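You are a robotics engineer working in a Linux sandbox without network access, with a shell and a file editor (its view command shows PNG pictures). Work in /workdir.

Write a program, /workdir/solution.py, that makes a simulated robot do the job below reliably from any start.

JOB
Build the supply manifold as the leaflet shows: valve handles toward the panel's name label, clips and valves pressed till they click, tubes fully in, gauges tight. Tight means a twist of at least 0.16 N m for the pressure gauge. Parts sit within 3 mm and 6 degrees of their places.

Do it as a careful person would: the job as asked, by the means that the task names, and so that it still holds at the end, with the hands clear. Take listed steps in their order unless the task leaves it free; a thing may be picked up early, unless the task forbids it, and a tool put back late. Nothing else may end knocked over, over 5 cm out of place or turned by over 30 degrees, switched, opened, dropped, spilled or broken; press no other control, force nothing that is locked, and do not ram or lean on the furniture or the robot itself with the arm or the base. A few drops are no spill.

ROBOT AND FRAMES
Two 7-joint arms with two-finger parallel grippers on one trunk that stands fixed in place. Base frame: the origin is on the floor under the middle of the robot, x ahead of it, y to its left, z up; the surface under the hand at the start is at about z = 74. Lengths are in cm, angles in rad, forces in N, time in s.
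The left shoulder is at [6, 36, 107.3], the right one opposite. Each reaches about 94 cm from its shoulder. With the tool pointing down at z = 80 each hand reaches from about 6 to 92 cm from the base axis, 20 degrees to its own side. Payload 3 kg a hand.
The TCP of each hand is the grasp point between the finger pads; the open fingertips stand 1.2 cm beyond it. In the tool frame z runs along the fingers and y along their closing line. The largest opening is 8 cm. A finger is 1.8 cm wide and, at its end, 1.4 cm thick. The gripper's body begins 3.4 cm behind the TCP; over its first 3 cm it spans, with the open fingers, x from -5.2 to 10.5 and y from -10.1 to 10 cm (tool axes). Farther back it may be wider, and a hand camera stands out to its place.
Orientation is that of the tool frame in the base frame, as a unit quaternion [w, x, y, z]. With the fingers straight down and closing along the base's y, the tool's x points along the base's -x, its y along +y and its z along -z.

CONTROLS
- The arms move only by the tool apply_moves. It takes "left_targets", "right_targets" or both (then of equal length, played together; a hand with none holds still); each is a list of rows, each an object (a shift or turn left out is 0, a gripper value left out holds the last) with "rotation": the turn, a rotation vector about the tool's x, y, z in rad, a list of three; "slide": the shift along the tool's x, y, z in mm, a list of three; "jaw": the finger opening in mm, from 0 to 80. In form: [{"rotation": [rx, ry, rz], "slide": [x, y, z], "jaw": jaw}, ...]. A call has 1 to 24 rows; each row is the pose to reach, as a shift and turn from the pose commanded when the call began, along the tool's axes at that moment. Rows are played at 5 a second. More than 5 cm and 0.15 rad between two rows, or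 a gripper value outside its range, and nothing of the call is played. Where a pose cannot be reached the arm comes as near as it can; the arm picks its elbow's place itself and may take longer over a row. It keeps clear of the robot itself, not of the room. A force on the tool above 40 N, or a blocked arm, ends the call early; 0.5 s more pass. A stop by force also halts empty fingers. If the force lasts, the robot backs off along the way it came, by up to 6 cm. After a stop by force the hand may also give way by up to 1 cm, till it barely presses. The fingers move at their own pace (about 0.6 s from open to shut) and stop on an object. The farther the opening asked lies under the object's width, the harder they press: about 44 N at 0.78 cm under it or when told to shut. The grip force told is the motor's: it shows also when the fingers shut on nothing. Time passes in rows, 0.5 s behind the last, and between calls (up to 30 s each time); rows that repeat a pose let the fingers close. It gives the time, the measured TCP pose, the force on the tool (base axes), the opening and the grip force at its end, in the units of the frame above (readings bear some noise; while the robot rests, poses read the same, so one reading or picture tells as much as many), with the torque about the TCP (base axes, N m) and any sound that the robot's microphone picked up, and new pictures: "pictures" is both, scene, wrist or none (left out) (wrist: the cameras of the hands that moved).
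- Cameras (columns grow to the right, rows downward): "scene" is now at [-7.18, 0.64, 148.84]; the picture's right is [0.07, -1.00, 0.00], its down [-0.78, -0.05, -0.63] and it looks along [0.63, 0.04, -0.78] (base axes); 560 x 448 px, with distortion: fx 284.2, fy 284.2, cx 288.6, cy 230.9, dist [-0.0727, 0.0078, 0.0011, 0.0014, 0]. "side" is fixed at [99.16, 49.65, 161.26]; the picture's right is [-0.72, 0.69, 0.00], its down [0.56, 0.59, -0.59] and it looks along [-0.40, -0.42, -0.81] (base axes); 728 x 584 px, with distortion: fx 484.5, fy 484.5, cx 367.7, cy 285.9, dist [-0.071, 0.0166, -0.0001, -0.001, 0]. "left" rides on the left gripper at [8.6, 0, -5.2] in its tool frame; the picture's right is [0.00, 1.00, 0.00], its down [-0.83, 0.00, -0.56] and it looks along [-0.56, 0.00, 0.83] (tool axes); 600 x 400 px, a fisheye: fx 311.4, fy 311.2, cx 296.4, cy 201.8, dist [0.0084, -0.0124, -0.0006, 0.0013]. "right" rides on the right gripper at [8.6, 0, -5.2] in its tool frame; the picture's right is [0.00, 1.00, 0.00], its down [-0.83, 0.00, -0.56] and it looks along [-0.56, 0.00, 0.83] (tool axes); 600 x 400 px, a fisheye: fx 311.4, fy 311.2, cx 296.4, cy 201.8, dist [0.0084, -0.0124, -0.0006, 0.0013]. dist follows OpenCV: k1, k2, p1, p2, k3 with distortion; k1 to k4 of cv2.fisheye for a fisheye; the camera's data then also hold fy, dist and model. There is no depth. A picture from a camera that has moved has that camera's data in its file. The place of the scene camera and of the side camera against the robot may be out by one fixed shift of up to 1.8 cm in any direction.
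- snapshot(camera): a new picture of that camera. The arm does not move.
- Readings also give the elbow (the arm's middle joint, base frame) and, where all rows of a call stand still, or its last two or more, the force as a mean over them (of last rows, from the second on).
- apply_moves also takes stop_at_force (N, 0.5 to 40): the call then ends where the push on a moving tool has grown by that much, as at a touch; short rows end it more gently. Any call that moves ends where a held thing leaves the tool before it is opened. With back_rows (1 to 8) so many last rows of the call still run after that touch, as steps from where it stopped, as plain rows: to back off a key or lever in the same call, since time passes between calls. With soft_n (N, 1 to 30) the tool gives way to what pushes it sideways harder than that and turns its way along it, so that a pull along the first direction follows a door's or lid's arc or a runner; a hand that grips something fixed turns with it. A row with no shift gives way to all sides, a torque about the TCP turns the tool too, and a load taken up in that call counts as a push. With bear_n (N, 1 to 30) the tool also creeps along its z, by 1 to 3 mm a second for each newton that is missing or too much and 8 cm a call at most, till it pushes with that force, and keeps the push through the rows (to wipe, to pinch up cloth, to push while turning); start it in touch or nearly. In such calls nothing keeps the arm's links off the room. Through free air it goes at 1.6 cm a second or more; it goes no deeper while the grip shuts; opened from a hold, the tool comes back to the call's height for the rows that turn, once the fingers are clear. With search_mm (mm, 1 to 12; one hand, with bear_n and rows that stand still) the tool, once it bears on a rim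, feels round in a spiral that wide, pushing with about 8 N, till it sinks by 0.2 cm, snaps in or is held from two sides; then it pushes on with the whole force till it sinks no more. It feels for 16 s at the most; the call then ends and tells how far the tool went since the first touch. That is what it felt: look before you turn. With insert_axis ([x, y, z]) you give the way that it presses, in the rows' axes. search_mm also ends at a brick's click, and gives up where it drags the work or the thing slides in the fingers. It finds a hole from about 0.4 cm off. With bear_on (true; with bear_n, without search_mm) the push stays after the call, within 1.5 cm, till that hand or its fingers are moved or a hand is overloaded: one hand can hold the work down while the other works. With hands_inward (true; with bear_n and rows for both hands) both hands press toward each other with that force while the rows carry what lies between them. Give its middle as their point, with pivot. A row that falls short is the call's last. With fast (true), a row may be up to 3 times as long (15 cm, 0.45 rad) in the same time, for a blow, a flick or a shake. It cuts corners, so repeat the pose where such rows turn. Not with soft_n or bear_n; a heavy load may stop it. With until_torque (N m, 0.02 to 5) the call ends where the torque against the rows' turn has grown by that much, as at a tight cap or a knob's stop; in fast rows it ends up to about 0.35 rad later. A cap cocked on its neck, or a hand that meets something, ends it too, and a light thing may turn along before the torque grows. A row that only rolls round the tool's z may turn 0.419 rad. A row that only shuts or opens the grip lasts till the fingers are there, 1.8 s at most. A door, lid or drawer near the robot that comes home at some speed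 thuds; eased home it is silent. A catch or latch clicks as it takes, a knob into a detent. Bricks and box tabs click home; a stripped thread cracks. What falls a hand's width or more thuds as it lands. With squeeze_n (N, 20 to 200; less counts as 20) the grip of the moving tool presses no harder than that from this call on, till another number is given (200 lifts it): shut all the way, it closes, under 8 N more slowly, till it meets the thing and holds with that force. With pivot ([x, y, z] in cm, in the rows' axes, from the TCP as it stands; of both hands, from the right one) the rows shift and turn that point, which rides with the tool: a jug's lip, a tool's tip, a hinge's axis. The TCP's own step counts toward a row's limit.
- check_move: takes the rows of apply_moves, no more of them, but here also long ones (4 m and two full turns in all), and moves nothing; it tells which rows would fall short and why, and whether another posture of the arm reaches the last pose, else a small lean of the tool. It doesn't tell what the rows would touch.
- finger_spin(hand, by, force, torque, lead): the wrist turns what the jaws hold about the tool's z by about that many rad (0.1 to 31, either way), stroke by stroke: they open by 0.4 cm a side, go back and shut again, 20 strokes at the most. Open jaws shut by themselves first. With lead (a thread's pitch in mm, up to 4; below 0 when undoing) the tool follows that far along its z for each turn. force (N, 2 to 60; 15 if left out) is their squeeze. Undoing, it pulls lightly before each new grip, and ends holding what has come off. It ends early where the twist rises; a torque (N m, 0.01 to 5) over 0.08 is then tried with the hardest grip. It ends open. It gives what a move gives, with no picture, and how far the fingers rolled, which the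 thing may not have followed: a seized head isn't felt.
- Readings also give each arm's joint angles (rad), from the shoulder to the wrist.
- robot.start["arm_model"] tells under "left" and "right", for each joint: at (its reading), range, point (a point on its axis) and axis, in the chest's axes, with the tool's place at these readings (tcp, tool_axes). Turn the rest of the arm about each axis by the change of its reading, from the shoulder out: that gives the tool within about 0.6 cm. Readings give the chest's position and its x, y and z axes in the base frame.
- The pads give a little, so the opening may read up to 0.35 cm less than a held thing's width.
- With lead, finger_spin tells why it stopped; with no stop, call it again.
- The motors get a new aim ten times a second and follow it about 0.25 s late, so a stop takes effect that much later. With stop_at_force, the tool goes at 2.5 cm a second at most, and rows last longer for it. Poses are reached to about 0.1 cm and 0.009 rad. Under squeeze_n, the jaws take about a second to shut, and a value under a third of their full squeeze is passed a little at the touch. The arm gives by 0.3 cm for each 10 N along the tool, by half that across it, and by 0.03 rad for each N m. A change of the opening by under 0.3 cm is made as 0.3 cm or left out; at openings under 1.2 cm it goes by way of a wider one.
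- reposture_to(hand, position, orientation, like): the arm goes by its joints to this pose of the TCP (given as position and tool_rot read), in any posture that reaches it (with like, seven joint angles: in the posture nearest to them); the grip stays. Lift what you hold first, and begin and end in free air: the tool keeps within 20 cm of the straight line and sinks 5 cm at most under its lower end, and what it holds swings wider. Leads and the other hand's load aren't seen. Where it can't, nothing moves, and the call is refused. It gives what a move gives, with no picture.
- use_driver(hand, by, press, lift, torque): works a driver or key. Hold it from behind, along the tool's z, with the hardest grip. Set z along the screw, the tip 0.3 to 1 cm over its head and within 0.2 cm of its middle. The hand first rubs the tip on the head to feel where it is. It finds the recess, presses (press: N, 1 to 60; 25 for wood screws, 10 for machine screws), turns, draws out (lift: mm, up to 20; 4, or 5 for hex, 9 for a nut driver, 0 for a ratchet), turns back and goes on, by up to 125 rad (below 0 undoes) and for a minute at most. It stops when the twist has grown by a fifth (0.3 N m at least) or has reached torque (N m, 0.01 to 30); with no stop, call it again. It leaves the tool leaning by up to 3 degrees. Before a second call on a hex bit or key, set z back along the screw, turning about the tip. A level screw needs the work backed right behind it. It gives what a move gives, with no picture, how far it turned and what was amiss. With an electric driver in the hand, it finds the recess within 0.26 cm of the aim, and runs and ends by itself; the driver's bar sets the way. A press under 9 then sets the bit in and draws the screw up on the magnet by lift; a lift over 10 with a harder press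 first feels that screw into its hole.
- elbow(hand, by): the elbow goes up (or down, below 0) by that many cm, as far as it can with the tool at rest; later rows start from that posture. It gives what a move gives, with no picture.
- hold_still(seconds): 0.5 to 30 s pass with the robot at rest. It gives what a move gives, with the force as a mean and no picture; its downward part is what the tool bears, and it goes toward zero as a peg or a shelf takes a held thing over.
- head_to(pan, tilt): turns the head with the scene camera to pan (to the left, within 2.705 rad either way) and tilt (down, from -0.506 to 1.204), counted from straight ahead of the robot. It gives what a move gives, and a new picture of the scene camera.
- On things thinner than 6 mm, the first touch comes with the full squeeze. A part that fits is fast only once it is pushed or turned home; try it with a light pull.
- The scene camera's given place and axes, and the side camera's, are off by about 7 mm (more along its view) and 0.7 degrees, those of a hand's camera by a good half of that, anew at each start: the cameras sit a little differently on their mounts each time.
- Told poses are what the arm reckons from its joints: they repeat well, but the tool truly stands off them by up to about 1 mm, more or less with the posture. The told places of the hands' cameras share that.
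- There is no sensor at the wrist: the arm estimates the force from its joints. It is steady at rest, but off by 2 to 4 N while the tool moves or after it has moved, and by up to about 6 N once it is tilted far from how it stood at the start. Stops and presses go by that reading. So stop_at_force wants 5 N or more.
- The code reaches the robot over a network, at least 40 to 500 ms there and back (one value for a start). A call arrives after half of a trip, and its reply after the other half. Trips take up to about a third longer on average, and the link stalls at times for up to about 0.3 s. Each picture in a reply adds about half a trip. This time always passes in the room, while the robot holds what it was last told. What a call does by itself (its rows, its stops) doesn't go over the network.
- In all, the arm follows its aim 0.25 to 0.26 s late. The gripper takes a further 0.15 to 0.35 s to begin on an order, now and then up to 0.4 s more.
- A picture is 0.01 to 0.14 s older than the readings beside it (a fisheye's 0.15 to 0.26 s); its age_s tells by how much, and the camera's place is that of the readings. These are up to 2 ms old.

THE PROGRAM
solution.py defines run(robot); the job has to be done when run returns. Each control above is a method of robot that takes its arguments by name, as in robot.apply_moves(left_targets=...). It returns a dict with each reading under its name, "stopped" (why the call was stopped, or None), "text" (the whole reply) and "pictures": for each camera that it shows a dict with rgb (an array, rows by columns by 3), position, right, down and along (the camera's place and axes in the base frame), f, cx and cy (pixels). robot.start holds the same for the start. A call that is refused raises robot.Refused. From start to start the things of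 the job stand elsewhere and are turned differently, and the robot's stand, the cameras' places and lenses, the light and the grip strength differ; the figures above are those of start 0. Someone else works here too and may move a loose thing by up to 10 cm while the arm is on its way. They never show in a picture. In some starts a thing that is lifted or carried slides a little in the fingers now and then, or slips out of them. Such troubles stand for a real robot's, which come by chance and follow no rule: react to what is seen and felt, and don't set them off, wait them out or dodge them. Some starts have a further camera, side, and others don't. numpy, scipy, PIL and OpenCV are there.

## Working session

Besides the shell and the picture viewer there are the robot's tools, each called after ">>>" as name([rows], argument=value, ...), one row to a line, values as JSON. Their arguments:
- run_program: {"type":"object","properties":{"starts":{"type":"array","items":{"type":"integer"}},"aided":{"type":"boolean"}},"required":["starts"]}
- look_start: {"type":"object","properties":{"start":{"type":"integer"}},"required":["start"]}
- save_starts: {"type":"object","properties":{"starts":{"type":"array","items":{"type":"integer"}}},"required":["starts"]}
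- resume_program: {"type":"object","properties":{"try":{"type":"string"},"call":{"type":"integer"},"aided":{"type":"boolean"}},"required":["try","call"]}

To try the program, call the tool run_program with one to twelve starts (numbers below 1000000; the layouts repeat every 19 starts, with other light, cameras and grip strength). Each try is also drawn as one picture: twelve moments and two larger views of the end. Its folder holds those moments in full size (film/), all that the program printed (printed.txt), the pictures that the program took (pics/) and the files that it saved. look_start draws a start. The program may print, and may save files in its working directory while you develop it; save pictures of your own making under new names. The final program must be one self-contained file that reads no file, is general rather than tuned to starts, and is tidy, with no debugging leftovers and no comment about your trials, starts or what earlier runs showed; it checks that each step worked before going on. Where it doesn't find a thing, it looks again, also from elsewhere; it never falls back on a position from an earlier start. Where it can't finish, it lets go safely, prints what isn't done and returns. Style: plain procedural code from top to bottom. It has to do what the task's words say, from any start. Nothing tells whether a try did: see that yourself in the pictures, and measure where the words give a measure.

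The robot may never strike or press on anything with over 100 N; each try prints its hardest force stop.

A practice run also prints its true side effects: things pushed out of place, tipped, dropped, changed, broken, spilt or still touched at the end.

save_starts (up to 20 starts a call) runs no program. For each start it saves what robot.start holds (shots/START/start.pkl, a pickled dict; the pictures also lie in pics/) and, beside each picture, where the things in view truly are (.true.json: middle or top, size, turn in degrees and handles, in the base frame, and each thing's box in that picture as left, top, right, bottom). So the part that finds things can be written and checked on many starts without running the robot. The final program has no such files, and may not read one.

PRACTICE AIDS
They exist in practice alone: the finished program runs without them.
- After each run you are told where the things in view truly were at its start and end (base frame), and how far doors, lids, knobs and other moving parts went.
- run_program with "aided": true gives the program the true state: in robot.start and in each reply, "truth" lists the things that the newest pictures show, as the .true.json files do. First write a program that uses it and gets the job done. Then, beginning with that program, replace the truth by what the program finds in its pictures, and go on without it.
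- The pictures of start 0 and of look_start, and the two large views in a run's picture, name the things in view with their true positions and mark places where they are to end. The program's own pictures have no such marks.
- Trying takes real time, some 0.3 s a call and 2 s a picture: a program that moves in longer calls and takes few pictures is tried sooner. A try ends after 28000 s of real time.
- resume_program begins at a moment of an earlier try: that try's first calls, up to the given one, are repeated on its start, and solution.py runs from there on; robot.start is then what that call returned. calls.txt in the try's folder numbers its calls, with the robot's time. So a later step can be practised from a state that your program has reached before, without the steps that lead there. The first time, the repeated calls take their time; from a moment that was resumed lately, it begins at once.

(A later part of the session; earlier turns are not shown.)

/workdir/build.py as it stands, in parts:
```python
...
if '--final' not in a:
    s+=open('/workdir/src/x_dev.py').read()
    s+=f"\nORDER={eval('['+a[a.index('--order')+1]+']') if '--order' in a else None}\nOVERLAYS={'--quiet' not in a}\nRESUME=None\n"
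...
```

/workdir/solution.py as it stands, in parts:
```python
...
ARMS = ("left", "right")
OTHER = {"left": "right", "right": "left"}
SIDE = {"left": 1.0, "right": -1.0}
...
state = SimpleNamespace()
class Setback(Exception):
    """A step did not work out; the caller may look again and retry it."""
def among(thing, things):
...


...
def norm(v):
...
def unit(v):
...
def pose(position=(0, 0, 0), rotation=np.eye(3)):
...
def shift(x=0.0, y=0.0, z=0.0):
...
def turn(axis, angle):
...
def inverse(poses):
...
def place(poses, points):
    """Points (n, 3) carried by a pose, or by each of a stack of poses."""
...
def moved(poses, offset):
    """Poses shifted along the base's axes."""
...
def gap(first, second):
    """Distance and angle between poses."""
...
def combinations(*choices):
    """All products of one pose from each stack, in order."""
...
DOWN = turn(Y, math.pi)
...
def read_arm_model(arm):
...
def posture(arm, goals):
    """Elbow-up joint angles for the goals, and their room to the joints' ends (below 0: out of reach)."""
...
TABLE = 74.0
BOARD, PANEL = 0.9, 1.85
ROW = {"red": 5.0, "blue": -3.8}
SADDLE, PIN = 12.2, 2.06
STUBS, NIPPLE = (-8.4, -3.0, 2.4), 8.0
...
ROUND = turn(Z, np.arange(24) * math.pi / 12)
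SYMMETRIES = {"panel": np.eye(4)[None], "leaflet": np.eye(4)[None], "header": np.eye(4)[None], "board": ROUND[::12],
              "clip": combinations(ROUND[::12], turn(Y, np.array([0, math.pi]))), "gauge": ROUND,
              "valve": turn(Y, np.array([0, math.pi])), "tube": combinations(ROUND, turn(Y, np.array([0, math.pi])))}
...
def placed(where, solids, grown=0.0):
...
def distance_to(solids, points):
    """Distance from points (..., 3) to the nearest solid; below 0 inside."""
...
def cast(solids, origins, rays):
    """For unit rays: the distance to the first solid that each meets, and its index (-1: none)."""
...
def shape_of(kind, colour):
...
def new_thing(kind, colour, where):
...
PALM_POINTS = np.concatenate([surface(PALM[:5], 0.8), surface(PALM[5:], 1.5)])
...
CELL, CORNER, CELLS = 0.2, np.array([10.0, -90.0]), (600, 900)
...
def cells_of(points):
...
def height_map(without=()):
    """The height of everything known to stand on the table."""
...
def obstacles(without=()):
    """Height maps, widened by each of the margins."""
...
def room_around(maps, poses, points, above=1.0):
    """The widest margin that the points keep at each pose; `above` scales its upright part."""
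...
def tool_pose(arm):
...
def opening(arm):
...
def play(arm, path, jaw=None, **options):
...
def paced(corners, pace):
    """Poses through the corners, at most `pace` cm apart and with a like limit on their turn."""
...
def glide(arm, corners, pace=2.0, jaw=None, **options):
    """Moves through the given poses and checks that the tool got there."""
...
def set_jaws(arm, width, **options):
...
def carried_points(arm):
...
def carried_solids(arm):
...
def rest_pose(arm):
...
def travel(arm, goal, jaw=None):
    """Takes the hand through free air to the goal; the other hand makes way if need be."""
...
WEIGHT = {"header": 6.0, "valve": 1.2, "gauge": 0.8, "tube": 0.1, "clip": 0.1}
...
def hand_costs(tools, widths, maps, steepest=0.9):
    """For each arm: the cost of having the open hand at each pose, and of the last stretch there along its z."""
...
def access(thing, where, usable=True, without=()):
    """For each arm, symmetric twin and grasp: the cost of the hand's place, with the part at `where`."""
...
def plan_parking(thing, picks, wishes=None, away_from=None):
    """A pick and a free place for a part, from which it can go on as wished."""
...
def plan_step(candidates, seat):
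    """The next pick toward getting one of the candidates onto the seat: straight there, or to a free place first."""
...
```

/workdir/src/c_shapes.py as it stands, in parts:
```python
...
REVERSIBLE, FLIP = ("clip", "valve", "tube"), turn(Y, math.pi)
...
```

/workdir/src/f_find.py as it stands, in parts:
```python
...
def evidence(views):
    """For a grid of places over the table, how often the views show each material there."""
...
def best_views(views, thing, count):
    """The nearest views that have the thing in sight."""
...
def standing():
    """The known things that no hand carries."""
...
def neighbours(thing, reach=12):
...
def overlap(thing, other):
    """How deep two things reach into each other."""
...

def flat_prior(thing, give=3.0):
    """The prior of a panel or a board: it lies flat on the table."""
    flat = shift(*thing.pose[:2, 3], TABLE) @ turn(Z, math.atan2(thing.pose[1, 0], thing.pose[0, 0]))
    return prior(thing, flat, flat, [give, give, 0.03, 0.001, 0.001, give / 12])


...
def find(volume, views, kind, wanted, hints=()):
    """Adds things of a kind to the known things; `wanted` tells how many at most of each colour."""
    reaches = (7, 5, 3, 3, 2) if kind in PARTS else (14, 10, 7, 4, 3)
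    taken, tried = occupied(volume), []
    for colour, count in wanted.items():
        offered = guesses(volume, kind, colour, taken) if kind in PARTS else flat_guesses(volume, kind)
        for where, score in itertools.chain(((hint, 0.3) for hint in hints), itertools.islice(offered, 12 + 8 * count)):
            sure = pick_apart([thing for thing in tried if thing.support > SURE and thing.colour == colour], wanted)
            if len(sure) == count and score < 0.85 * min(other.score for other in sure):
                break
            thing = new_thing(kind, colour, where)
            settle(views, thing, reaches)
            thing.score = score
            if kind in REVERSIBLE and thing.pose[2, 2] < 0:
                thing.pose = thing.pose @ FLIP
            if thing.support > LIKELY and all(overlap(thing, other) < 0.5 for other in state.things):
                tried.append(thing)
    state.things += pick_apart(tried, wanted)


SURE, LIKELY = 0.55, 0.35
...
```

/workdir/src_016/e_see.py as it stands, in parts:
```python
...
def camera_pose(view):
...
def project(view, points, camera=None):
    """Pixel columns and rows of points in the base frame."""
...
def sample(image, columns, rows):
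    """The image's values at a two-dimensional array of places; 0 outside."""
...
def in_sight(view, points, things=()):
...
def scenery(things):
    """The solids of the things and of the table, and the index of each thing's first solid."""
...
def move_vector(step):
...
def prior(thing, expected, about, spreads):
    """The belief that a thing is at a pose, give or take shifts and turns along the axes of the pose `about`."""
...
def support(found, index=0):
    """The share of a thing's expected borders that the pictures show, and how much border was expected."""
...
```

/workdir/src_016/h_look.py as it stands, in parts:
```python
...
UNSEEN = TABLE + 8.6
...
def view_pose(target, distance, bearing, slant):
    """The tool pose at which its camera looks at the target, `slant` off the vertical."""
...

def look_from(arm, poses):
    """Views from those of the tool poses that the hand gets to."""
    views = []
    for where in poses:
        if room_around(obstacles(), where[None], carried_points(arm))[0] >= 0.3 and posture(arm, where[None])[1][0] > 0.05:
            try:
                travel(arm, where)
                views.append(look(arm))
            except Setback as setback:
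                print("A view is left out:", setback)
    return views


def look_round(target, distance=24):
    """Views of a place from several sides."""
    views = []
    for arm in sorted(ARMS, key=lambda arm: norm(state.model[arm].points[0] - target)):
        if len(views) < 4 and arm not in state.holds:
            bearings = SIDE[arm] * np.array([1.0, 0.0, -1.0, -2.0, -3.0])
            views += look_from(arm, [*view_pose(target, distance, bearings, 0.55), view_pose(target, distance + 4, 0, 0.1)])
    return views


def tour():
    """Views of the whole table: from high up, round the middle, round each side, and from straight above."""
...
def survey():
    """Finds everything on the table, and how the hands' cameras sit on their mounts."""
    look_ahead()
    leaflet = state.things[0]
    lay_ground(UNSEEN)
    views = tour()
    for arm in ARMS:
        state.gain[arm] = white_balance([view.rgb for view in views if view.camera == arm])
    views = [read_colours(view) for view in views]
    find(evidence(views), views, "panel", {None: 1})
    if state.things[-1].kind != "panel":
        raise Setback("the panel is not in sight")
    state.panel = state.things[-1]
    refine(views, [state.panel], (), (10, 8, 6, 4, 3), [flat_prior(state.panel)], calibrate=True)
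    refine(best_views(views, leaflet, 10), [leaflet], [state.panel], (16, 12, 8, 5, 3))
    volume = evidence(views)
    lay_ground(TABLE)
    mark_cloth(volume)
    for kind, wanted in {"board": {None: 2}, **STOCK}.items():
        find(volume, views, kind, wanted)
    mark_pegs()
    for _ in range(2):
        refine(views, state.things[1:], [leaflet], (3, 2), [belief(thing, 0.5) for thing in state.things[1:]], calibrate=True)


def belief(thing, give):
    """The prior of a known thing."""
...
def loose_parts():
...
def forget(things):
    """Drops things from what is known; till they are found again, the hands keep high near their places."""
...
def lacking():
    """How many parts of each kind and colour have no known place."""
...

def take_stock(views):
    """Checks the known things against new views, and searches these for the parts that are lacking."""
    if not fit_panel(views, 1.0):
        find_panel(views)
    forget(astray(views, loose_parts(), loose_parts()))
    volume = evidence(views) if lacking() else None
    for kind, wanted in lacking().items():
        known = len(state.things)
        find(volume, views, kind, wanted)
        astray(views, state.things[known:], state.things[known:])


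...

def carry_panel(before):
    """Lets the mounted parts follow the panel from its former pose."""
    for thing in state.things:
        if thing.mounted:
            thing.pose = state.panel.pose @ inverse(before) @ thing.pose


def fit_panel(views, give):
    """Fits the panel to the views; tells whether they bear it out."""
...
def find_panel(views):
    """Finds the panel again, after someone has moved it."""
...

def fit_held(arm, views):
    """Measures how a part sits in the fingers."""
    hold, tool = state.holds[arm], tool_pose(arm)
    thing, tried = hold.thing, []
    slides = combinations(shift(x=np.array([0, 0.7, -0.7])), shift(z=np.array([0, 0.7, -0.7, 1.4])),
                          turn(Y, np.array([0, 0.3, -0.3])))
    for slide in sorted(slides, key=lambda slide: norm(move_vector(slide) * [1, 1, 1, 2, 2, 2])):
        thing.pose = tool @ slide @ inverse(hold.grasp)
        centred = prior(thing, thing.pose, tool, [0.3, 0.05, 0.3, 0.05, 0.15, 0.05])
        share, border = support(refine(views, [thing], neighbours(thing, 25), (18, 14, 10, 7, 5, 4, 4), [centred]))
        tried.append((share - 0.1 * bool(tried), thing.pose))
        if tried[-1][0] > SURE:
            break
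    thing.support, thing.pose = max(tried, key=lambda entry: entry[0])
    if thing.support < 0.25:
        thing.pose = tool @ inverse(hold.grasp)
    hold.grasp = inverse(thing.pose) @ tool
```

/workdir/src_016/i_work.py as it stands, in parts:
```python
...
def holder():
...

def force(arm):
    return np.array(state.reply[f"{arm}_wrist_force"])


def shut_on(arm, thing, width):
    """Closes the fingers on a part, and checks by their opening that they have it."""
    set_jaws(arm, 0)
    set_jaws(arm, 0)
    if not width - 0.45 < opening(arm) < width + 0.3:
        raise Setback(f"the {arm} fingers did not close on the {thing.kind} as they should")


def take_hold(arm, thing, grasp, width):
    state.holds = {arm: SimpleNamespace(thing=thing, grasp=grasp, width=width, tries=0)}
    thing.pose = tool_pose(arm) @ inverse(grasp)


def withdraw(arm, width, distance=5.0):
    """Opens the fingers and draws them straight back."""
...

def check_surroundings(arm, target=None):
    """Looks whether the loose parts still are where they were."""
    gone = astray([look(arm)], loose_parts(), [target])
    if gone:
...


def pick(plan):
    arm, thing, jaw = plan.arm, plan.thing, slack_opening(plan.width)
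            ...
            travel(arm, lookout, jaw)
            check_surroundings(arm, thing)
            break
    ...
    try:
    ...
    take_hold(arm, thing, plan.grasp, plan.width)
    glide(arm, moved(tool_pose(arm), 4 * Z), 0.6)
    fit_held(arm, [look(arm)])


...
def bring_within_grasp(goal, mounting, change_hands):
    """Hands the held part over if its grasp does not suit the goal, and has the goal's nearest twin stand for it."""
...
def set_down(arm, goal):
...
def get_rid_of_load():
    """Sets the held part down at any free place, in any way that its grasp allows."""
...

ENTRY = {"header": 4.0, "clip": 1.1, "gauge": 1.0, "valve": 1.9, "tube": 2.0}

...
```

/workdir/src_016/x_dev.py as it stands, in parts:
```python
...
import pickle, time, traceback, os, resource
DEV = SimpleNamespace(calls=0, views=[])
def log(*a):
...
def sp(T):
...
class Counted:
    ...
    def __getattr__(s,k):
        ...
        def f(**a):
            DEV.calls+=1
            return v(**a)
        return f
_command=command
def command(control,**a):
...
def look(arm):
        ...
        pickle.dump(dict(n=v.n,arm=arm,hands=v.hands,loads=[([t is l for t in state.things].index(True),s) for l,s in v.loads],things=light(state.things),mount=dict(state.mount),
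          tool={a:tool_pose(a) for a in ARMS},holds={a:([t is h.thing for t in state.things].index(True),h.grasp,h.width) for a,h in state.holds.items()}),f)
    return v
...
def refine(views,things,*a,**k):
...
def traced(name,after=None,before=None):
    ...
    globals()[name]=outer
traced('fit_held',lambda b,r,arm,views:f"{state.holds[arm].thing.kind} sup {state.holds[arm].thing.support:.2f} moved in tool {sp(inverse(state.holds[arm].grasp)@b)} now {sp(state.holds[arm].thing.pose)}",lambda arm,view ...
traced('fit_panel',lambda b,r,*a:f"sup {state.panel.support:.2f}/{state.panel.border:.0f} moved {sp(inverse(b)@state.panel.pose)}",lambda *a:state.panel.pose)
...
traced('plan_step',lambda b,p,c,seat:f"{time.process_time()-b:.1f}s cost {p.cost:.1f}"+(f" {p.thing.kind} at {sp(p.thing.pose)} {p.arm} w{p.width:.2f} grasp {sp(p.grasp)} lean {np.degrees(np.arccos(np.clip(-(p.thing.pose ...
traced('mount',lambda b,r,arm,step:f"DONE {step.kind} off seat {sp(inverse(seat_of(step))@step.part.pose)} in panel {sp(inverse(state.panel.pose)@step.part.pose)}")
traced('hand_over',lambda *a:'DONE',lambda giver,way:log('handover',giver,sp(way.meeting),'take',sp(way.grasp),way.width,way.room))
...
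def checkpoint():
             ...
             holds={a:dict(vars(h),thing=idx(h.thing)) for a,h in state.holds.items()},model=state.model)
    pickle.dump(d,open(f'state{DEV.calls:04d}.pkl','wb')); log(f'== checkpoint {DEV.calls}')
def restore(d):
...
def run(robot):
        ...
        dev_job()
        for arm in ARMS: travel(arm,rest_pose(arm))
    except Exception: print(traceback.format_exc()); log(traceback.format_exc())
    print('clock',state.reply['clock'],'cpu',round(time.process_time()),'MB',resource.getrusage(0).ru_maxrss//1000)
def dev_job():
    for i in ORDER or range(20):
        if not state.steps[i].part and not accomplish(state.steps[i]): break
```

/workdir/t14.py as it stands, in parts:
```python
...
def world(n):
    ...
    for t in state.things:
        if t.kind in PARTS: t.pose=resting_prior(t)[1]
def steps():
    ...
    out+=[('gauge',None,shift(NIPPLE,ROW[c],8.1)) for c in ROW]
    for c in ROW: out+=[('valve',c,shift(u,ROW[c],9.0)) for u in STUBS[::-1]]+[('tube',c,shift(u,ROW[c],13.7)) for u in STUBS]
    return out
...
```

```bash
cd /workdir && python3 - <<'E'
def sub(f,a,b,n=1):
    s=open(f).read(); assert s.count(a)==n,(f,a,s.count(a)); open(f,'w').write(s.replace(a,b))
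def between(f,a,b,new):
    s=open(f).read(); i=s.index(a); j=s.index(b,i) if b else len(s); open(f,'w').write(s[:i]+new+s[j:])
f='src/f_find.py'
sub(f,'''            if thing.support > LIKELY and all(overlap(thing, other) < 0.5 for other in state.things):
''','''            solid = [other for other in state.things if not perched(thing, other)]
            if thing.support > LIKELY and all(overlap(thing, other) < 0.5 for other in solid):
''')
sub(f,'''def flat_prior(''','''def perched(thing, other):
    """Whether a part stands upright on the panel's pins, or on what is mounted."""
    return (other.mounted or other.kind == "panel") and abs(thing.pose[2, 2]) > 0.98 and thing.pose[2, 3] > TABLE + 6


def flat_prior(''')
sub(f,'''    """Adds things of a kind to the known things; `wanted` tells how many at most of each colour."""''',
'''    """Adds things of a kind to the known things: at most `wanted` of each colour. `hints` are poses to try first."""''')
f='src/e_see.py'
open(f,'a').write('''


def bareness(views, thing):
    """The share of a thing's place in the views that shows bare table or wood instead."""
    solids, firsts = scenery([thing, *neighbours(thing)])
    points, bare = place(thing.pose, thing.points), []
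    for view in views:
        eye = camera_pose(view)[:3, 3]
        first = cast(solids, eye, unit(points - eye))[1]
        shown = in_sight(view, points, [thing]) & (first >= 0) & (first < firsts[1])
        bare += list(sample(view.shares, *project(view, points[None]))[0, shown, :2].sum(1) / 255)
    return sum(bare) / (len(bare) + 5)
''')
f='src/h_look.py'
between(f,'def look_from(','def look_round(','''def look_from(arm, poses, enough=99):
    """Views from those of the tool poses that the hand gets to."""
    views = []
    for where in poses:
        clear = room_around(obstacles(), where[None], carried_points(arm))[0] >= 0.3
        if len(views) < enough and clear and posture(arm, where[None])[1][0] > 0.05:
            try:
                travel(arm, where)
                views.append(look(arm))
            except Setback as setback:
                print("A view is left out:", setback)
    return views


def free_arms(target):
    """The arms that hold nothing, the nearer first."""
    return sorted(set(ARMS) - set(state.holds), key=lambda arm: norm(state.model[arm].points[0] - target))


''')
sub(f,'''    for arm in sorted(ARMS, key=lambda arm: norm(state.model[arm].points[0] - target)):
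        if len(views) < 4 and arm not in state.holds:
''','''    for arm in free_arms(target):
        if len(views) < 4:
''')
between(f,'def take_stock(','def carry_panel(','''def take_stock(views, hints):
    """Checks the known things against new views, and searches these for the parts that are lacking."""
    if not fit_panel(views, 1.0):
        find_panel(views)
    forget(astray(views, loose_parts(), loose_parts()))
    volume = evidence(views) if lacking() else None
    for kind, wanted in lacking().items():
        known = len(state.things)
        find(volume, views, kind, wanted, [hint.pose for hint in hints if hint.kind == kind])
        astray(views, state.things[known:], state.things[known:])


def search(hints=()):
    """Looks for the lost things: round their last places first, then all over the table."""
    hints, spots = [*state.lost, *hints], [thing.pose[:2, 3] for thing in state.lost]
    ground, raised = state.ground, np.maximum(state.ground, UNSEEN)
    try:
        while spots:
            spot = np.clip(spots[0], (state.front + 5, state.right + 5), (state.front + 50, state.left - 10))
            spots = [other for other in spots[1:] if norm(other - spot) > 12]
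            state.ground = raised
            views = look_round(np.append(spot, TABLE + 2), 30)
            state.ground = ground
            take_stock(views, hints)
        if lacking():
            state.ground = raised
            views = tour()
            state.ground = ground
            take_stock(views, hints)
    finally:
        state.ground, state.lost = ground, []


def astray(views, things, updated=()):
    """Those of the things that the views show not to be in their places; the `updated` keep their fitted poses."""
    things, gone = [thing for thing in things if best_views(views, thing, 1)], []
    if not things:
        return []
    before = [thing.pose for thing in things]
    others = [thing for thing in standing() if not among(thing, things)]
    found = refine(views, things, others, (8, 6, 4, 3), [belief(thing, 0.2) for thing in things])
    for index, thing in enumerate(things):
        thing.support, thing.border = support(found, index)
        if not among(thing, updated):
            thing.pose = before[index]
        if thing.border > 25 and thing.support < (LIKELY if among(thing, updated) else 0.25):
            gone.append(thing)
        elif thing.border > 8 and thing.support < 0.25 and bareness(views, thing) > 0.35:
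            gone.append(thing)
    return gone


def check_surroundings(views, target):
    """Checks that the loose parts still are where they were, and fits the target's pose anew."""
    gone = astray(views, loose_parts(), [target])
    if gone:
        forget(gone)
        raise Setback(f"a {gone[0].kind} is no longer where it was")


def handle_offset(views, valve):
    """How far along its axis a valve's handle sits from the middle of its body."""
    found, ends = refine(views, [valve], neighbours(valve), (4, 3, 3), [belief(valve, 0.2)]), np.zeros((2, 2, 2))
    for edges in found:
        along, handle = edges.normals @ valve.pose[:3, 2], edges.owners == len(valve.solids) - 1
        trust = edges.clear * edges.worth * (np.abs(along) > 0.8) / (1 + (edges.offsets / 2.5) ** 4)
        np.add.at(ends, (1 * handle, 1 * (along > 0)), np.stack([trust * edges.offsets * edges.pixel, trust], 1))
    (body_low, body_high), (handle_low, handle_high) = ends[..., 0] / (ends[..., 1] + 0.2)
    return (handle_high - handle_low - body_high + body_low) / 2


def tell_ends(valve):
    """Looks straight across a lying valve to tell its ends apart: the handle sits a little nearer the lower one."""
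    across = np.cross(Z, valve.pose[:3, 2])
    bearing = math.atan2(across[1], across[0]) + math.pi * (across @ valve.pose[:3, 1] < 0)
    stations = [(0, 0.45), (0, 0.15), (math.pi, 0.0), (1.57, 0.0), (-1.57, 0.0), (0.8, 0.0), (-0.8, 0.0)]
    poses = [view_pose(valve.pose[:3, 3], distance, bearing + swing, slant)
             for distance in (19, 23, 28) for swing, slant in stations]
    views = []
    for arm in free_arms(valve.pose[:3, 3]):
        views = views or look_from(arm, poses, 2)
    check_surroundings(views, valve)
    if handle_offset(views, valve) > 0:
        valve.pose = valve.pose @ FLIP
    valve.top_known = True


''')
between(f,'def fit_held(',None,'''PADS = np.array([(x, 0, z) for x in (-0.7, 0, 0.7) for z in (-0.3, 0.3, 0.9)])


def pinched(hold, tool):
    """Whether both pads would touch the held part as it is placed now."""
    solids = placed(hold.thing.pose, hold.thing.solids)
    return all(distance_to(solids, place(tool, PADS + side * hold.width / 2 * Y)).min() < 0.25 for side in (-1, 1))


def fit_held(arm, views):
    """Measures how a part sits in the fingers; a slide is believed only where it fits the views clearly better."""
    hold, tool = state.holds[arm], tool_pose(arm)
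    thing, expected = hold.thing, tool @ inverse(hold.grasp)
    slides = combinations(shift(x=np.array([0, 0.6, -0.6])), shift(z=np.array([0, 0.6, -0.6])),
                          turn(Y, np.array([0, 0.3, -0.3])))
    slides = sorted(slides, key=lambda slide: norm(move_vector(slide) * [1, 1, 1, 2, 2, 2]))
    trials = [(np.eye(4), [0.12, 0.04, 0.08, 0.02, 0.06, 0.02], (10, 7, 5, 4, 4), 0.0)]
    trials += [(slide, [0.3, 0.05, 0.3, 0.04, 0.15, 0.04], (16, 12, 9, 7, 5, 4, 4), 0.12) for slide in slides]
    tried = [(0.25, expected)]
    for slide, spreads, reaches, handicap in trials:
        if max(share for share, _ in tried) < SURE:
            thing.pose = tool @ slide @ inverse(hold.grasp)
            share = support(refine(views, [thing], neighbours(thing, 25), reaches, [prior(thing, thing.pose, tool, spreads)]))[0]
            tried.append(((share - handicap) * pinched(hold, tool), thing.pose))
    thing.support, thing.pose = max(tried, key=lambda entry: entry[0])
    distance, angle = gap(expected, thing.pose)
    hold.doubtful = len(views) < 2 and (hold.doubtful or thing.support < 0.45 or distance + 3 * angle > 0.6)
    hold.grasp = inverse(thing.pose) @ tool


def side_views(arm):
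    """Views of what one hand holds, from the other hand's camera."""
    other, target = OTHER[arm], state.holds[arm].thing.pose[:3, 3]
    bearings = SIDE[other] * np.array([-1.4, -0.7, -2.1, 0.0])
    poses = np.concatenate([view_pose(target, distance, bearings, 0.95) for distance in (27, 33)])
    apart = distance_to(carried_solids(arm), place(poses, PALM_POINTS[::4])).min(1)
    views = look_from(other, poses[apart > 5], 2)
    travel(other, rest_pose(other))
    return views
''')
f='src/i_work.py'
between(f,'def force(arm)','def shut_on(','')
sub(f,'width=width, tries=0)','width=width, tries=0, doubtful=False)')
between(f,'def check_surroundings(','def pick(','')
sub(f,'check_surroundings(arm, thing)','check_surroundings([look(arm)], thing)',2)
sub(f,'''    glide(arm, moved(tool_pose(arm), 4 * Z), 0.6)
    fit_held''','''    glide(arm, moved(tool_pose(arm), 4 * Z), 0.6, stop_at_force=14 + 2 * WEIGHT[thing.kind])
    fit_held''')
between(f,'ENTRY = {',None,'''ENTRY = {"header": 3.9, "clip": 1.0, "gauge": 1.0, "valve": 1.8, "tube": 1.9}
CLICKING = ("clip", "valve")
FULL_PUSH, GIVE = 32.0, np.array([0.015, 0.015, 0.04])


def leaflet_steps():
    """The leaflet's steps in their order: each part, what it goes on, and its place on that."""
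    def step(kind, colour, on, *position):
        return SimpleNamespace(kind=kind, colour=colour, on=on, offset=shift(*position), part=None)
    panel = SimpleNamespace(part=state.panel)
    headers = [step("header", colour, panel, 0, row, 4.2) for colour, row in ROW.items()]
    steps = headers + [step("clip", None, panel, end * SADDLE, row, 6.3) for row in ROW.values() for end in (-1, 1)]
    steps += [step("gauge", None, header, NIPPLE, 0, 3.97) for header in headers]
    for header in headers:
        valves = [step("valve", header.colour, header, along, 0, 5.0) for along in STUBS[::-1]]
        steps += valves + [step("tube", header.colour, valve, 0, 0, 4.8) for valve in valves]
    return steps


def seat_of(step):
    """Where a step's part belongs: upright, and square to the panel."""
    return pose((step.on.part.pose @ step.offset)[:3, 3], state.panel.pose[:3, :3])


def height_over_seat(thing, step):
    return thing.pose[2, 3] - seat_of(step)[2, 3]


def fit_seat(step, views):
    if not fit_panel(views, 0.3):
        state.lost.append(state.panel)
        raise Setback("the panel is no longer where it was")
    if step.on.part.mounted:
        astray(views, [step.on.part], [step.on.part])


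def line_up(arm, step):
    """Brings the held part right over its seat, by sight of both."""
    hold = state.holds[arm]
    travel(arm, moved(seat_of(step) @ hold.grasp, (ENTRY[step.kind] + 3) * Z))
    for attempt in range(5):
        views = [look(arm)]
        fit_seat(step, views)
        fit_held(arm, views)
        if attempt == 0 and (hold.doubtful or hold.tries > 1):
            views += side_views(arm)
            fit_seat(step, views)
            fit_held(arm, views)
        aim = moved(seat_of(step), (ENTRY[step.kind] + 0.5) * Z)
        distance, angle = gap(hold.thing.pose, aim)
        if distance < 0.08 and angle * hold.thing.size < 0.1:
            break
        glide(arm, aim @ hold.grasp, 0.5, stop_at_force=9)


def nudge(arm, offset, rows=2):
    """Shifts the pose that the hand is told to hold, along the base's axes."""
    if play(arm, [moved(tool_pose(arm), offset)] * rows)["stopped"]:
        raise Setback(f"the {arm} hand was stopped ({state.reply['stopped']})")


def press(arm, free, lowest):
    """Pushes down step by step, with the sideways load kept off, till it clicks, bears in full or gets too low.

    `free` is the hand's force reading in the air. Tells whether the full push was reached.
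    """
    clicks, borne = state.clicks, 0
    for _ in range(12):
        push = force(arm) - free
        borne += push[2] > FULL_PUSH - 3
        if state.clicks > clicks or borne > 1 or tool_pose(arm)[2, 3] < lowest:
            break
        nudge(arm, (push - min(push[2] + 8, FULL_PUSH) * Z) * GIVE)
    return borne > 0


def ease_off(arm, free):
    """Takes the push off the hand."""
    for _ in range(4):
        if norm(force(arm) - free) > 3.5:
            nudge(arm, (force(arm) - free) * GIVE * 0.85)


def push_in(arm, step):
    """Lowers the held part onto its seat, feels for the way in if it catches, and presses it home."""
    thing, free, clicks = state.holds[arm].thing, force(arm), state.clicks
    seated = moved(tool_pose(arm), -(height_over_seat(thing, step) + 0.05) * Z)
    play(arm, paced(np.array([tool_pose(arm), seated]), 0.3), stop_at_force=8)
    if height_over_seat(thing, step) > (0.4 if step.kind == "header" else ENTRY[step.kind] - 0.3):
        play(arm, [tool_pose(arm)] * 15, bear_n=10, search_mm=4, insert_axis=(-tool_pose(arm)[2, :3]).tolist())
    entered = height_over_seat(thing, step) < ENTRY[step.kind] - 0.3
    if step.kind in REVERSIBLE and entered and state.clicks == clicks:
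        press(arm, free, seated[2, 3] - 0.4)
    ease_off(arm, free)
    fit_held(arm, [look(arm)])
    if state.clicks == clicks and height_over_seat(thing, step) > ENTRY[step.kind] - (0.1 if step.kind == "gauge" else 0.4):
        raise Setback(f"the {step.kind} did not go in")


def push_from_above(arm, thing):
    """Presses on the top of a part with the shut fingers."""
    top = thing.pose[:3, 3] + Z * np.abs(thing.points[:, 2]).max()
    tools = combinations(shift(*top), ROUND, turn(Y, np.array([0, 0.25, -0.25])), DOWN, shift(z=-1.2))
    costs = hand_costs(tools, np.full(len(tools), 0.1), obstacles([thing]))[arm] + 0.1 * gap(tool_pose(arm), tools)[1]
    if np.isfinite(costs.min()):
        touch = tools[costs.argmin()]
        travel(arm, moved(touch, 3 * Z), 0)
        glide(arm, moved(touch, 0.8 * Z), 0.8, 0, stop_at_force=9)
        free = force(arm)
        play(arm, paced(np.array([tool_pose(arm), moved(touch, -0.2 * Z)]), 0.25), stop_at_force=8)
        press(arm, free, touch[2, 3] - 1.5)
        ease_off(arm, free)
        glide(arm, moved(tool_pose(arm), 4 * Z), 1.0)


def tighten(arm, step):
    for _ in range(4):
        reply = command("finger_spin", hand=arm, by=31, force=15, torque=0.3, lead=1.4)
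        if reply["fingers rolled"] < 30:
            break


def sits_on_seat(thing, step, views):
    """Fits a part that was let go at its seat; tells whether it is there."""
    fit_panel(views, 0.3)
    loosely = prior(thing, thing.pose, thing.pose, [0.1, 0.1, 0.3, 0.02, 0.02, 0.05])
    thing.support, thing.border = support(refine(views, [thing], neighbours(thing), (14, 10, 7, 5, 4, 3), [loosely]))
    distance, angle = gap(seat_of(step) @ SYMMETRIES[thing.kind], thing.pose)
    return thing.support > 0.3 and distance.min() < 0.35 and (angle.min() < 0.09 or thing.kind in ("tube", "gauge"))


def mount(arm, step):
    hold, clicks = state.holds[arm], state.clicks
    thing = hold.thing
    try:
        line_up(arm, step)
        push_in(arm, step)
    except Setback:
        glide(arm, moved(tool_pose(arm), 3 * Z), 0.6)
        raise
    if step.kind == "gauge":
        state.holds = {}
        tighten(arm, step)
        thing.pose = seat_of(step)
    withdraw(arm, hold.width)
    if step.kind in REVERSIBLE and state.clicks == clicks:
        push_from_above(arm, thing)
    seated = sits_on_seat(thing, step, [look(arm)])
    if not seated and state.clicks == clicks:
        seated = sits_on_seat(thing, step, look_round(thing.pose[:3, 3]))
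    if state.clicks > clicks or seated and step.kind not in CLICKING:
        thing.mounted, step.part = True, thing
    elif seated:
        thing.pose, thing.top_known = thing.pose @ FLIP, True
        raise Setback(f"the {step.kind} does not click, so it has to be turned over")
    else:
        forget([thing] * (thing.support < LIKELY))
        raise Setback(f"the {step.kind} does not sit as it should")


# ---------------------------------------------------------------- the job

def recover(step):
    """After a setback: notes a part that has left the fingers, and finds what is lost."""
    for arm, hold in list(state.holds.items()):
        set_jaws(arm, 0)
        if opening(arm) < hold.width - 0.6:
            state.holds.pop(arm)
            forget([hold.thing])
    if state.lost:
        search([new_thing(step.kind, step.colour, seat_of(step))])


def in_the_way(step):
    """The loose parts that lie on the panel at or near a step's seat, the nearest first."""
    seat = place(seat_of(step), shape_of(step.kind, step.colour)["points"])[:, :2]
    found = [(cdist(seat, place(thing.pose, thing.points)[:, :2]).min(), thing) for thing in loose_parts()
             if thing.pose[2, 3] > TABLE + PANEL + 0.4 and height_map(loose_parts())[cells_of(thing.pose[:3, 3])] > TABLE + 1.5]
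    return [thing for distance, thing in sorted(found, key=lambda entry: entry[0]) if distance < 3]


def next_pick(step):
    """The plan for the next pick: what lies in the way comes first."""
    candidates = [thing for thing in loose_parts() if (thing.kind, thing.colour) == (step.kind, step.colour)]
    for valve in candidates:
        if valve.kind == "valve" and not valve.top_known and abs(valve.pose[2, 2]) < 0.6:
            tell_ends(valve)
    for thing in in_the_way(step):
        if among(thing, candidates):
            plan = plan_step([thing], seat_of(step))
        else:
            plan = plan_parking(thing, access(thing, thing.pose))
        if np.isfinite(plan.cost):
            return plan
    plan = plan_step(candidates, seat_of(step)) if candidates else None
    if plan is None or not np.isfinite(plan.cost):
        forget(candidates)
        search([new_thing(step.kind, step.colour, seat_of(step))])
        raise Setback(f"found no {step.kind} that can be taken")
    return plan


def advance(step):
    """One pick toward a step: its part is mounted, or a part is set down where it helps."""
    if state.holds:
        hold, goal, mounting, change_hands = state.holds[holder()], seat_of(step), True, False
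        if (hold.thing.kind, hold.thing.colour) != (step.kind, step.colour) or hold.tries > 1 or not state.mounting:
            return get_rid_of_load()
    else:
        plan = next_pick(step)
        state.mounting = plan.mounting
        pick(plan)
        goal, mounting, change_hands = plan.goal, plan.mounting, bool(plan.way)
    state.holds[holder()].tries += 1
    arm = bring_within_grasp(goal, mounting, change_hands)
    if mounting:
        mount(arm, step)
    else:
        set_down(arm, goal)


def accomplish(step):
    for _ in range(14):
        try:
            recover(step)
            advance(step)
        except Setback as setback:
            print("Setback:", setback)
        if step.part:
            return True
    return False


def begin(robot):
    state.robot, state.reply, state.clicks = robot, robot.start, 0
    state.model = {arm: read_arm_model(arm) for arm in ARMS}
    state.mount = {camera: np.eye(4) for camera in (*ARMS, "scene")}
    state.gain, state.holds, state.things, state.lost, state.pegs = {}, {}, [], [], []
    state.ground = np.full(CELLS, UNSEEN, np.float32)
    state.ground[cells_of(np.array([64.0, 0]))[0]:] = 103
    for arm in ARMS:
        glide(arm, moved(tool_pose(arm), Z * max(0, 108 - tool_pose(arm)[2, 3])), 4.0)
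    for arm in ARMS:
        travel(arm, rest_pose(arm), 8)


def run(robot):
    begin(robot)
    survey()
    state.steps = leaflet_steps()
    for step in state.steps:
        if not accomplish(step):
            break
    for arm in ARMS:
        travel(arm, rest_pose(arm))
''')
sub('src/h_look.py','''for thing in state.things[1:]], calibrate=True)
''','''for thing in state.things[1:]], calibrate=True)
    if lacking():
        search()
''')
E
cat > /tmp/xpatch.py <<'E'
s=open('/workdir/src/x_dev.py').read()
s=s.replace('''            DEV.calls+=1
            return v(**a)''','''            DEV.calls+=1
            r=v(**a)
            if k=='snapshot': DEV.truth=r.get('truth')
            return r''')
s=s.replace('DEV = SimpleNamespace(calls=0, views=[])','''DEV = SimpleNamespace(calls=0, views=[], truth=None)
def true_error(t,axes=np.eye(3)):
    if not DEV.truth: return ''
    c=place(t.pose,[{'panel':(0,0,3.35),'header':(0,0,1.15),'valve':(0,-0.65,0)}.get(t.kind,(0,0,0))])[0]
    L=[x for x in DEV.truth if t.kind in x['name'] and norm(c-x['centre'])<5]
    if not L: return ' T?'
    x=min(L,key=lambda x:norm(c-x['centre'])); yaw=math.degrees(math.atan2(t.pose[1,0],t.pose[0,0])); tilt=math.degrees(math.acos(np.clip(t.pose[2,2],-1,1)))
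    return f" T[err {np.round((c-x['centre'])@axes,2)} dyaw {(yaw-x['yaw']+180)%360-180:.0f} tilt {tilt:.0f}/{x['tilt']} z {x['centre'][2]}]"''')
s=s.replace('''now {sp(state.holds[arm].thing.pose)}"''','''now {sp(state.holds[arm].thing.pose)}{' DOUBT'*bool(state.holds[arm].doubtful)}{true_error(state.holds[arm].thing,tool_pose(arm)[:3,:3])}"''')
s=s.replace('''in panel {sp(inverse(state.panel.pose)@step.part.pose)}")''','''in panel {sp(inverse(state.panel.pose)@step.part.pose)} t={state.reply['clock']}")
traced('sits_on_seat',lambda b,r,t,step,views:f"{r} sup {t.support:.2f}/{t.border:.0f} off {sp(inverse(seat_of(step))@t.pose)}{true_error(t)} panel{true_error(state.panel)}")
traced('handle_offset',lambda b,r,views,t:f"{r:.3f} views {[v.n for v in views]} {true_error(t)}")
traced('press',lambda b,r,*a:r); traced('push_in'); traced('push_from_above',lambda *a:'DONE'); traced('side_views',lambda b,r,*a:len(r)); traced('tell_ends'); traced('next_pick'); traced('bring_within_grasp'); traced('get_rid_of_load',lambda *a:'DONE')''')
s=s.replace('''    pickle.dump(d,open(f'state''','''    pickle.dump(d,open(f'state''')
s=s.replace('''        for arm in ARMS: travel(arm,rest_pose(arm))
    except''','''        for arm in ARMS: travel(arm,rest_pose(arm))
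        print('done',sum(bool(s.part) for s in state.steps))
    except''')
s=s.replace('''tool={a:tool_pose(a) for a in ARMS},''','''truth=DEV.truth,tool={a:tool_pose(a) for a in ARMS},''')
open('/workdir/src/x_dev.py','w').write(s)
E
python3 /tmp/xpatch.py; python3 build.py && python3 -m pyflakes solution.py 2>/dev/null | head
sed -i 's/4.13))/4.2))/; s/6.23))/6.3))/; s/ROW\[c\],9.0/ROW[c],9.2/; s/13.7/14.0/' t14.py
sed -i 's/        if t.kind in PARTS: t.pose=resting_prior(t)\[1\]/        if t.kind in PARTS: t.pose=resting_prior(t)[1]\n        if t.kind in REVERSIBLE and (t.pose[2,2]<-0.5 or abs(t.pose[2,2])<0.5 and RNG.random()<0.5): t.pose=t.pose@FLIP/; 1a RNG=np.random.default_rng(int(_o.environ.get("SEED",0)))' t14.py; sed -i 's/^RNG=np.random.default_rng(int(_o/import os\nRNG=np.random.default_rng(int(os/' t14.py; time bash allplan.sh
```

```text
2307 lines
header 244 168 0.2; tube 432 432 0.0; gauge 132 4 0.0; valve 5536 5492 0.5; clip 2344 1036 0.1; 
0 26s hL7/0h2.0 cL6/0 vL6/16h2.4 vL9/16h1.3 tL10/0>(48,46) vL10/7>(63,37) vL6/18h2.2 vL7/15h2.0 vR8/18h2.4 vR10/1h1.4
1 30s hR5/15 tL9/30>(49,48) cL7/30h2.6 vL6/15h2.4 vL6/18h2.2 vL11/3>(48,16) vL6/4h2.5 vR8/18h2.0
2 19s hL4/29 hR5/15 cR3/12 vL6/16h2.0 vL6/17h3.3 vL8/6h2.5 vR9/24h1.4
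3 20s cR6/0>(66,-36) cR7/15>(66,-36) vR10/31h1.3 vR6/15h2.3 vR8/17h1.7 vR9/8h1.4
4 53s hR5/15 vR10/0>(57,-42) tR10/0>(72,-41) tL11/15>(57,56) vR11/13>(57,-58) tR10/0>(66,-54) gR6/15>(62,-11) vL6/9h2.9 vL6/6h3.6 vL7/16h2.1 vR3/0 vR6/5h3.3
5 25s cL3/8 cL7/0>(63,56) tR7/0>(54,-49) vL6/8h2.9 vL8/18h2.2 tL10/0>(54,50) vL9/6h3.3 vR7/19h2.1 vR8/45>(54,32)
6 23s cR10/0 tR10/0>(41,-32) cR6/0>(44,-46) tR9/30>(54,-38) vL7/8h2.1 vL7/3h3.5 vL7/0h2.5 vR6/16h2.0 vR9/5h1.4 vR9/32h1.5
7 25s hL6/0>(55,-10) hR3/0 cR6/0 cL5/0>(54,-6) tL11/0>(54,-8) cR7/0 gL6/30h2.0 vL7/1h1.8 tL10/0>(60,31) tL10/0>(55,44) vL6/18h3.3 vL6/2h2.0 tL4/30 vR8/11h2.7 vR7/16h2.1
8 34s cL6/0 cR6/0 tR7/15>(48,36) tR10/0>(48,-26) tL10/0>(63,36) cR11/15>(48,-60) cR7/30h2.5 vL7/16h1.9 tR10/0>(48,14) vR8/9h1.7 vR10/15h1.3
9 36s hL8/0>(64,37) hL4/15 cR6/0 vR13/18>(58,-59) cR6/0 tR8/30>(58,36) gL5/0>(52,-10) gauge:FAIL(pick [inf, 0.8] [ 90. -47.  76.]) vR3/15 vL6/8h2.5 vL8/5h1.6 vR7/18h3.6 vR7/3h2.6 vR7/15h2.4
10 27s cL4/10 tL8/0>(47,41) gR5/0h2.1 vL5/1h3.3 vL6/3h2.5 vL10/18>(60,47) vL6/18h3.3 vR7/12h2.7 vR9/16h1.3 vR10/45>(56,23)
11 23s cL7/0 vL6/5h2.5 vL7/16h1.9 tL10/0>(46,-16) vL7/16h2.9 vR8/16h2.7 tR10/0>(46,-16) vR10/4h1.4
12 51s vR9/4>(52,19) gL5/0h2.4 vL6/7h2.5 vR7/45 tL10/0>(61,19) vL10/16>(72,31) vL6/18h2.2 vR6/24h3.2 vL7/4h2.5 tR11/0>(54,19) tR11/15>(68,19) vR8/46>(68,-22)
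13 20s hR5/15 cL3/10 gL6/15h1.8 gR5/15>(58,-12) vL7/34 vL9/28h1.5 vL10/6h1.3 vL4/15
14 20s cL3/0 cR5/0>(70,-25) tL7/0>(54,36) vL6/5h3.1 vL7/45h3.5 vR7/34h2.2 vR8/6h1.8 vR9/10h1.4
15 44s cR3/1 cL3/0 tL7/0>(58,4) vR6/45 vL6/2h2.8 tL10/0>(42,8) vL11/15>(50,44) vL7/4h1.7 tR10/0>(42,8) vR9/10h1.3 tR12/0>(58,6) vL7/2h3.0 vR15/29h1.6>(41,-45)
16 30s vL7/18h2.2 vL9/18h1.8 vL9/48>(54,51) vR7/5h2.2 vR8/19h2.0 vR10/4h2.3
17 43s hL5/0 tR8/30>(37,-46) cR6/0>(56,-40) tR8/15>(56,-40) tL10/0>(66,35) vL10/12>(52,30) vL6/4h2.5 tL10/15>(50,30) vL7/17h3.3 vL13/17h1.6>(42,42) vR7/18h2.3 vL10/30h1.5
18 27s tR6/0>(68,-25) cR7/30h2.5 vL9/3h1.3 vR9/45>(46,-46) vR6/3h2.3 vR7/3h2.7 vL9/16h1.4
real	4m53.914s
user	9m9.951s
sys	0m26.166s
```

```bash
cd /workdir && python3 - <<'E'
s=open('src/x_dev.py').read()
s=s.replace("if not state.steps[i].part and not accomplish(state.steps[i]): break","if not state.steps[i].part and not accomplish(state.steps[i]): break")
open('src/x_dev.py','w').write(s)
E
python3 build.py --order 0,2,3,6,8,9,11,12
```

```text
2307 lines
```

>>> run_program(starts=[206,192,200], aided=true)

```text
start 206: the program ran to its end; ended at 746 s after 373 calls; force stops 0; side effects: none; picture: runs/017_start206/film.png
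truly, at the start (base frame, cm): manifold panel middle [66.5, 9.6, 77.4], turned -92.0 degrees; red ended header middle [60.5, 54.3, 77.4], turned 172.0 degrees; red tube middle [51.8, 37.4, 78.6], turned -89.0 degrees; red tube middle [58.8, 37.5, 78.6], turned -89.0 degrees; red tube middle [65.8, 37.6, 78.6], turned -89.0 degrees; blue ended header middle [55.6, -35.3, 77.5], turned 172.0 degrees; blue tube middle [51.2, -19.6, 78.6], turned -87.0 degrees; blue tube middle [58.2, -19.2, 78.6], turned -87.0 degrees; blue tube middle [65.2, -18.9, 78.6], turned -87.0 degrees; red handled valve middle [68.2, 46.4, 76.1], turned -86.0 degrees; red handled valve middle [76.3, 37.9, 76.1], turned 174.0 degrees; red handled valve middle [47.5, 38.0, 76.1], turned -102.0 degrees; pressure gauge middle [76.1, 44.9, 77.0], turned 62.0 degrees; bracket clip middle [49.5, 27.9, 74.6], turned 79.0 degrees; bracket clip middle [69.2, 30.1, 75.5], turned 75.0 degrees; blue handled valve middle [56.0, -26.8, 76.1], turned -132.0 degrees
truly, at the end (base frame, cm): manifold panel middle [66.5, 9.6, 77.4], turned -92.0 degrees; red ended header middle [71.5, 9.3, 79.4], turned -92.0 degrees; red tube middle [51.8, 37.4, 78.6], turned -89.0 degrees; red tube middle [71.6, 12.3, 88.0], turned 154.0 degrees; red tube middle [71.4, 6.9, 88.0], turned 50.0 degrees; blue ended header middle [55.6, -35.3, 77.5], turned 172.0 degrees; blue tube middle [51.2, -19.6, 78.6], turned -87.0 degrees; blue tube middle [58.2, -19.2, 78.6], turned -87.0 degrees; blue tube middle [65.2, -18.9, 78.6], turned -87.0 degrees; red handled valve middle [70.8, 6.9, 83.3], turned -91.0 degrees; red handled valve middle [71.0, 12.3, 83.3], turned -92.0 degrees; red handled valve middle [47.5, 38.0, 76.1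], turned -103.0 degrees; pressure gauge middle [71.2, 1.3, 82.4], turned 128.0 degrees; bracket clip middle [71.1, -2.8, 80.4], turned -92.0 degrees; bracket clip middle [72.0, 21.6, 80.4], turned 88.0 degrees; blue handled valve middle [56.0, -26.8, 76.1], turned -132.0 degrees
done 8
clock 745.6 cpu 50 MB 722

start 192: the program ran to its end; ended at 321 s after 182 calls; force stops 0; side effects: none; picture: runs/017_start192/film.png
truly, at the start (base frame, cm): manifold panel middle [56.6, -6.7, 77.4], turned -87.0 degrees; red ended header middle [55.9, 40.4, 77.0], turned 176.0 degrees; red tube middle [41.0, 21.6, 78.6], turned -89.0 degrees; red tube middle [48.0, 21.7, 78.6], turned -89.0 degrees; red tube middle [55.0, 21.8, 78.6], turned -89.0 degrees; blue ended header middle [52.1, -46.5, 77.5], turned 1.0 degrees; blue tube middle [41.4, -33.8, 78.6], turned -89.0 degrees; blue tube middle [48.4, -33.7, 78.6], turned -89.0 degrees; blue tube middle [55.4, -33.6, 78.6], turned -89.0 degrees; red handled valve middle [36.1, 26.4, 75.8], turned -165.0 degrees; red handled valve middle [58.6, 20.0, 76.1], turned 88.0 degrees; red handled valve middle [55.1, 30.6, 76.1], turned -159.0 degrees; pressure gauge middle [66.0, 19.6, 77.0], turned 115.0 degrees; bracket clip middle [41.0, 14.3, 75.5], turned -120.0 degrees; bracket clip middle [60.2, 14.4, 75.5], turned 85.0 degrees; blue handled valve middle [40.7, -23.0, 75.2], turned 99.0 degrees
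truly, at the end (base frame, cm): manifold panel middle [56.6, -6.7, 77.4], turned -87.0 degrees; red ended header middle [61.7, -6.6, 79.4], turned -87.0 degrees; red tube middle [41.0, 21.6, 78.6], turned -89.0 degrees; red tube middle [48.0, 21.7, 78.6], turned -89.0 degrees; red tube middle [55.0, 21.8, 78.6], turned -89.0 degrees; blue ended header middle [52.1, -46.5, 77.5], turned 1.0 degrees; blue tube middle [41.4, -33.8, 78.6], turned -89.0 degrees; blue tube middle [48.4, -33.7, 78.6], turned -89.0 degrees; blue tube middle [55.4, -33.6, 78.6], turned -89.0 degrees; red handled valve middle [36.1, 26.4, 75.8], turned -165.0 degrees; red handled valve middle [58.6, 20.0, 76.1], turned 88.0 degrees; red handled valve middle [55.1, 30.6, 76.1], turned -159.0 degrees; pressure gauge middle [66.0, 19.6, 77.0], turned 115.0 degrees; bracket clip middle [61.0, 5.7, 80.4], turned 93.0 degrees; bracket clip middle [62.3, -18.6, 80.4], turned 93.0 degrees; blue handled valve middle [40.7, -23.0, 75.2], turned 99.0 degrees
Traceback (most recent call last):
  File "solution.py", line 2295, in run
    dev_job()
    ~~~~~~~^^
  File "solution.py", line 2302, in dev_job
    if not state.steps[i].part and not accomplish(state.steps[i]): break
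                                       ~~~~~~~~~~^^^^^^^^^^^^^^^^
  File "solution.py", line 2160, in accomplish
    advance(step)
    ~~~~~~~^^^^^^
  File "solution.py", line 2253, in outer
    try: r=inner(*a,**k)
           ~~~~~^^^^^^^^
  File "solution.py", line 2151, in advance
    mount(arm, step)
    ~~~~~^^^^^^^^^^^
  File "solution.py", line 2253, in outer
    try: r=inner(*a,**k)
           ~~~~~^^^^^^^^
  File "solution.py", line 2091, in mount
    forget([thing] * (thing.support < LIKELY))
           ~~~~~~~~^~~~~~~~~~~~~~~~~~~~~~~~~~
TypeError: can't multiply sequence by non-int of type 'numpy.bool'

clock 321.2 cpu 38 MB 721

start 200: the program ran to its end; ended at 641 s after 353 calls; force stops 0; side effects: none; picture: runs/017_start200/film.png
truly, at the start (base frame, cm): manifold panel middle [56.4, 1.7, 77.4], turned 173.0 degrees; red ended header middle [56.0, 39.9, 77.5], turned 2.0 degrees; red tube middle [45.9, 26.9, 78.6], turned -88.0 degrees; red tube middle [52.9, 27.0, 78.6], turned -88.0 degrees; red tube middle [59.9, 27.2, 78.6], turned -88.0 degrees; blue ended header middle [57.0, -41.8, 77.5], turned 0.0 degrees; blue tube middle [46.5, -29.0, 78.6], turned -90.0 degrees; blue tube middle [53.5, -29.0, 78.6], turned -90.0 degrees; blue tube middle [60.5, -29.0, 78.6], turned -90.0 degrees; red handled valve middle [64.2, 18.5, 75.8], turned -101.0 degrees; red handled valve middle [61.9, 33.2, 76.3], turned 122.0 degrees; red handled valve middle [62.7, 45.8, 75.2], turned 82.0 degrees; pressure gauge middle [67.1, 26.5, 77.0], turned 83.0 degrees; bracket clip middle [53.0, 18.2, 75.3], turned 126.0 degrees; bracket clip middle [73.4, 30.8, 74.6], turned 9.0 degrees; blue handled valve middle [60.7, -24.6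, 76.1], turned -57.0 degrees
truly, at the end (base frame, cm): manifold panel middle [56.4, 1.7, 77.4], turned 173.0 degrees; red ended header middle [55.7, -3.2, 79.4], turned 173.0 degrees; red tube middle [45.9, 26.9, 78.6], turned -88.0 degrees; red tube middle [57.8, -20.2, 74.8], turned -90.0 degrees; red tube middle [53.3, -2.9, 88.0], turned -161.0 degrees; blue ended header middle [57.0, -41.8, 77.5], turned 0.0 degrees; blue tube middle [46.5, -29.0, 78.6], turned -90.0 degrees; blue tube middle [53.5, -29.0, 78.6], turned -90.0 degrees; blue tube middle [60.5, -29.0, 78.6], turned -90.0 degrees; red handled valve middle [53.4, -2.3, 83.3], turned 172.0 degrees; red handled valve middle [61.9, 33.3, 76.3], turned 122.0 degrees; red handled valve middle [58.7, -3.0, 83.3], turned 172.0 degrees; pressure gauge middle [47.7, -2.2, 82.4], turned -31.0 degrees; bracket clip middle [53.0, 18.2, 75.3], turned 126.0 degrees; bracket clip middle [67.9, -4.8, 80.4], turned -7.0 degrees; blue handled valve middle [60.7, -24.6, 76.1], turned -57.0 degrees
Traceback (most recent call last):
  File "solution.py", line 2295, in run
    dev_job()
    ~~~~~~~^^
  File "solution.py", line 2302, in dev_job
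    if not state.steps[i].part and not accomplish(state.steps[i]): break
                                       ~~~~~~~~~~^^^^^^^^^^^^^^^^
  File "solution.py", line 2160, in accomplish
    advance(step)
    ~~~~~~~^^^^^^
  File "solution.py", line 2253, in outer
    try: r=inner(*a,**k)
           ~~~~~^^^^^^^^
  File "solution.py", line 2151, in advance
    mount(arm, step)
    ~~~~~^^^^^^^^^^^
  File "solution.py", line 2253, in outer
    try: r=inner(*a,**k)
           ~~~~~^^^^^^^^
  File "solution.py", line 2091, in mount
    forget([thing] * (thing.support < LIKELY))
           ~~~~~~~~^~~~~~~~~~~~~~~~~~~~~~~~~~
TypeError: can't multiply sequence by non-int of type 'numpy.bool'

clock 640.5 cpu 53 MB 731
```

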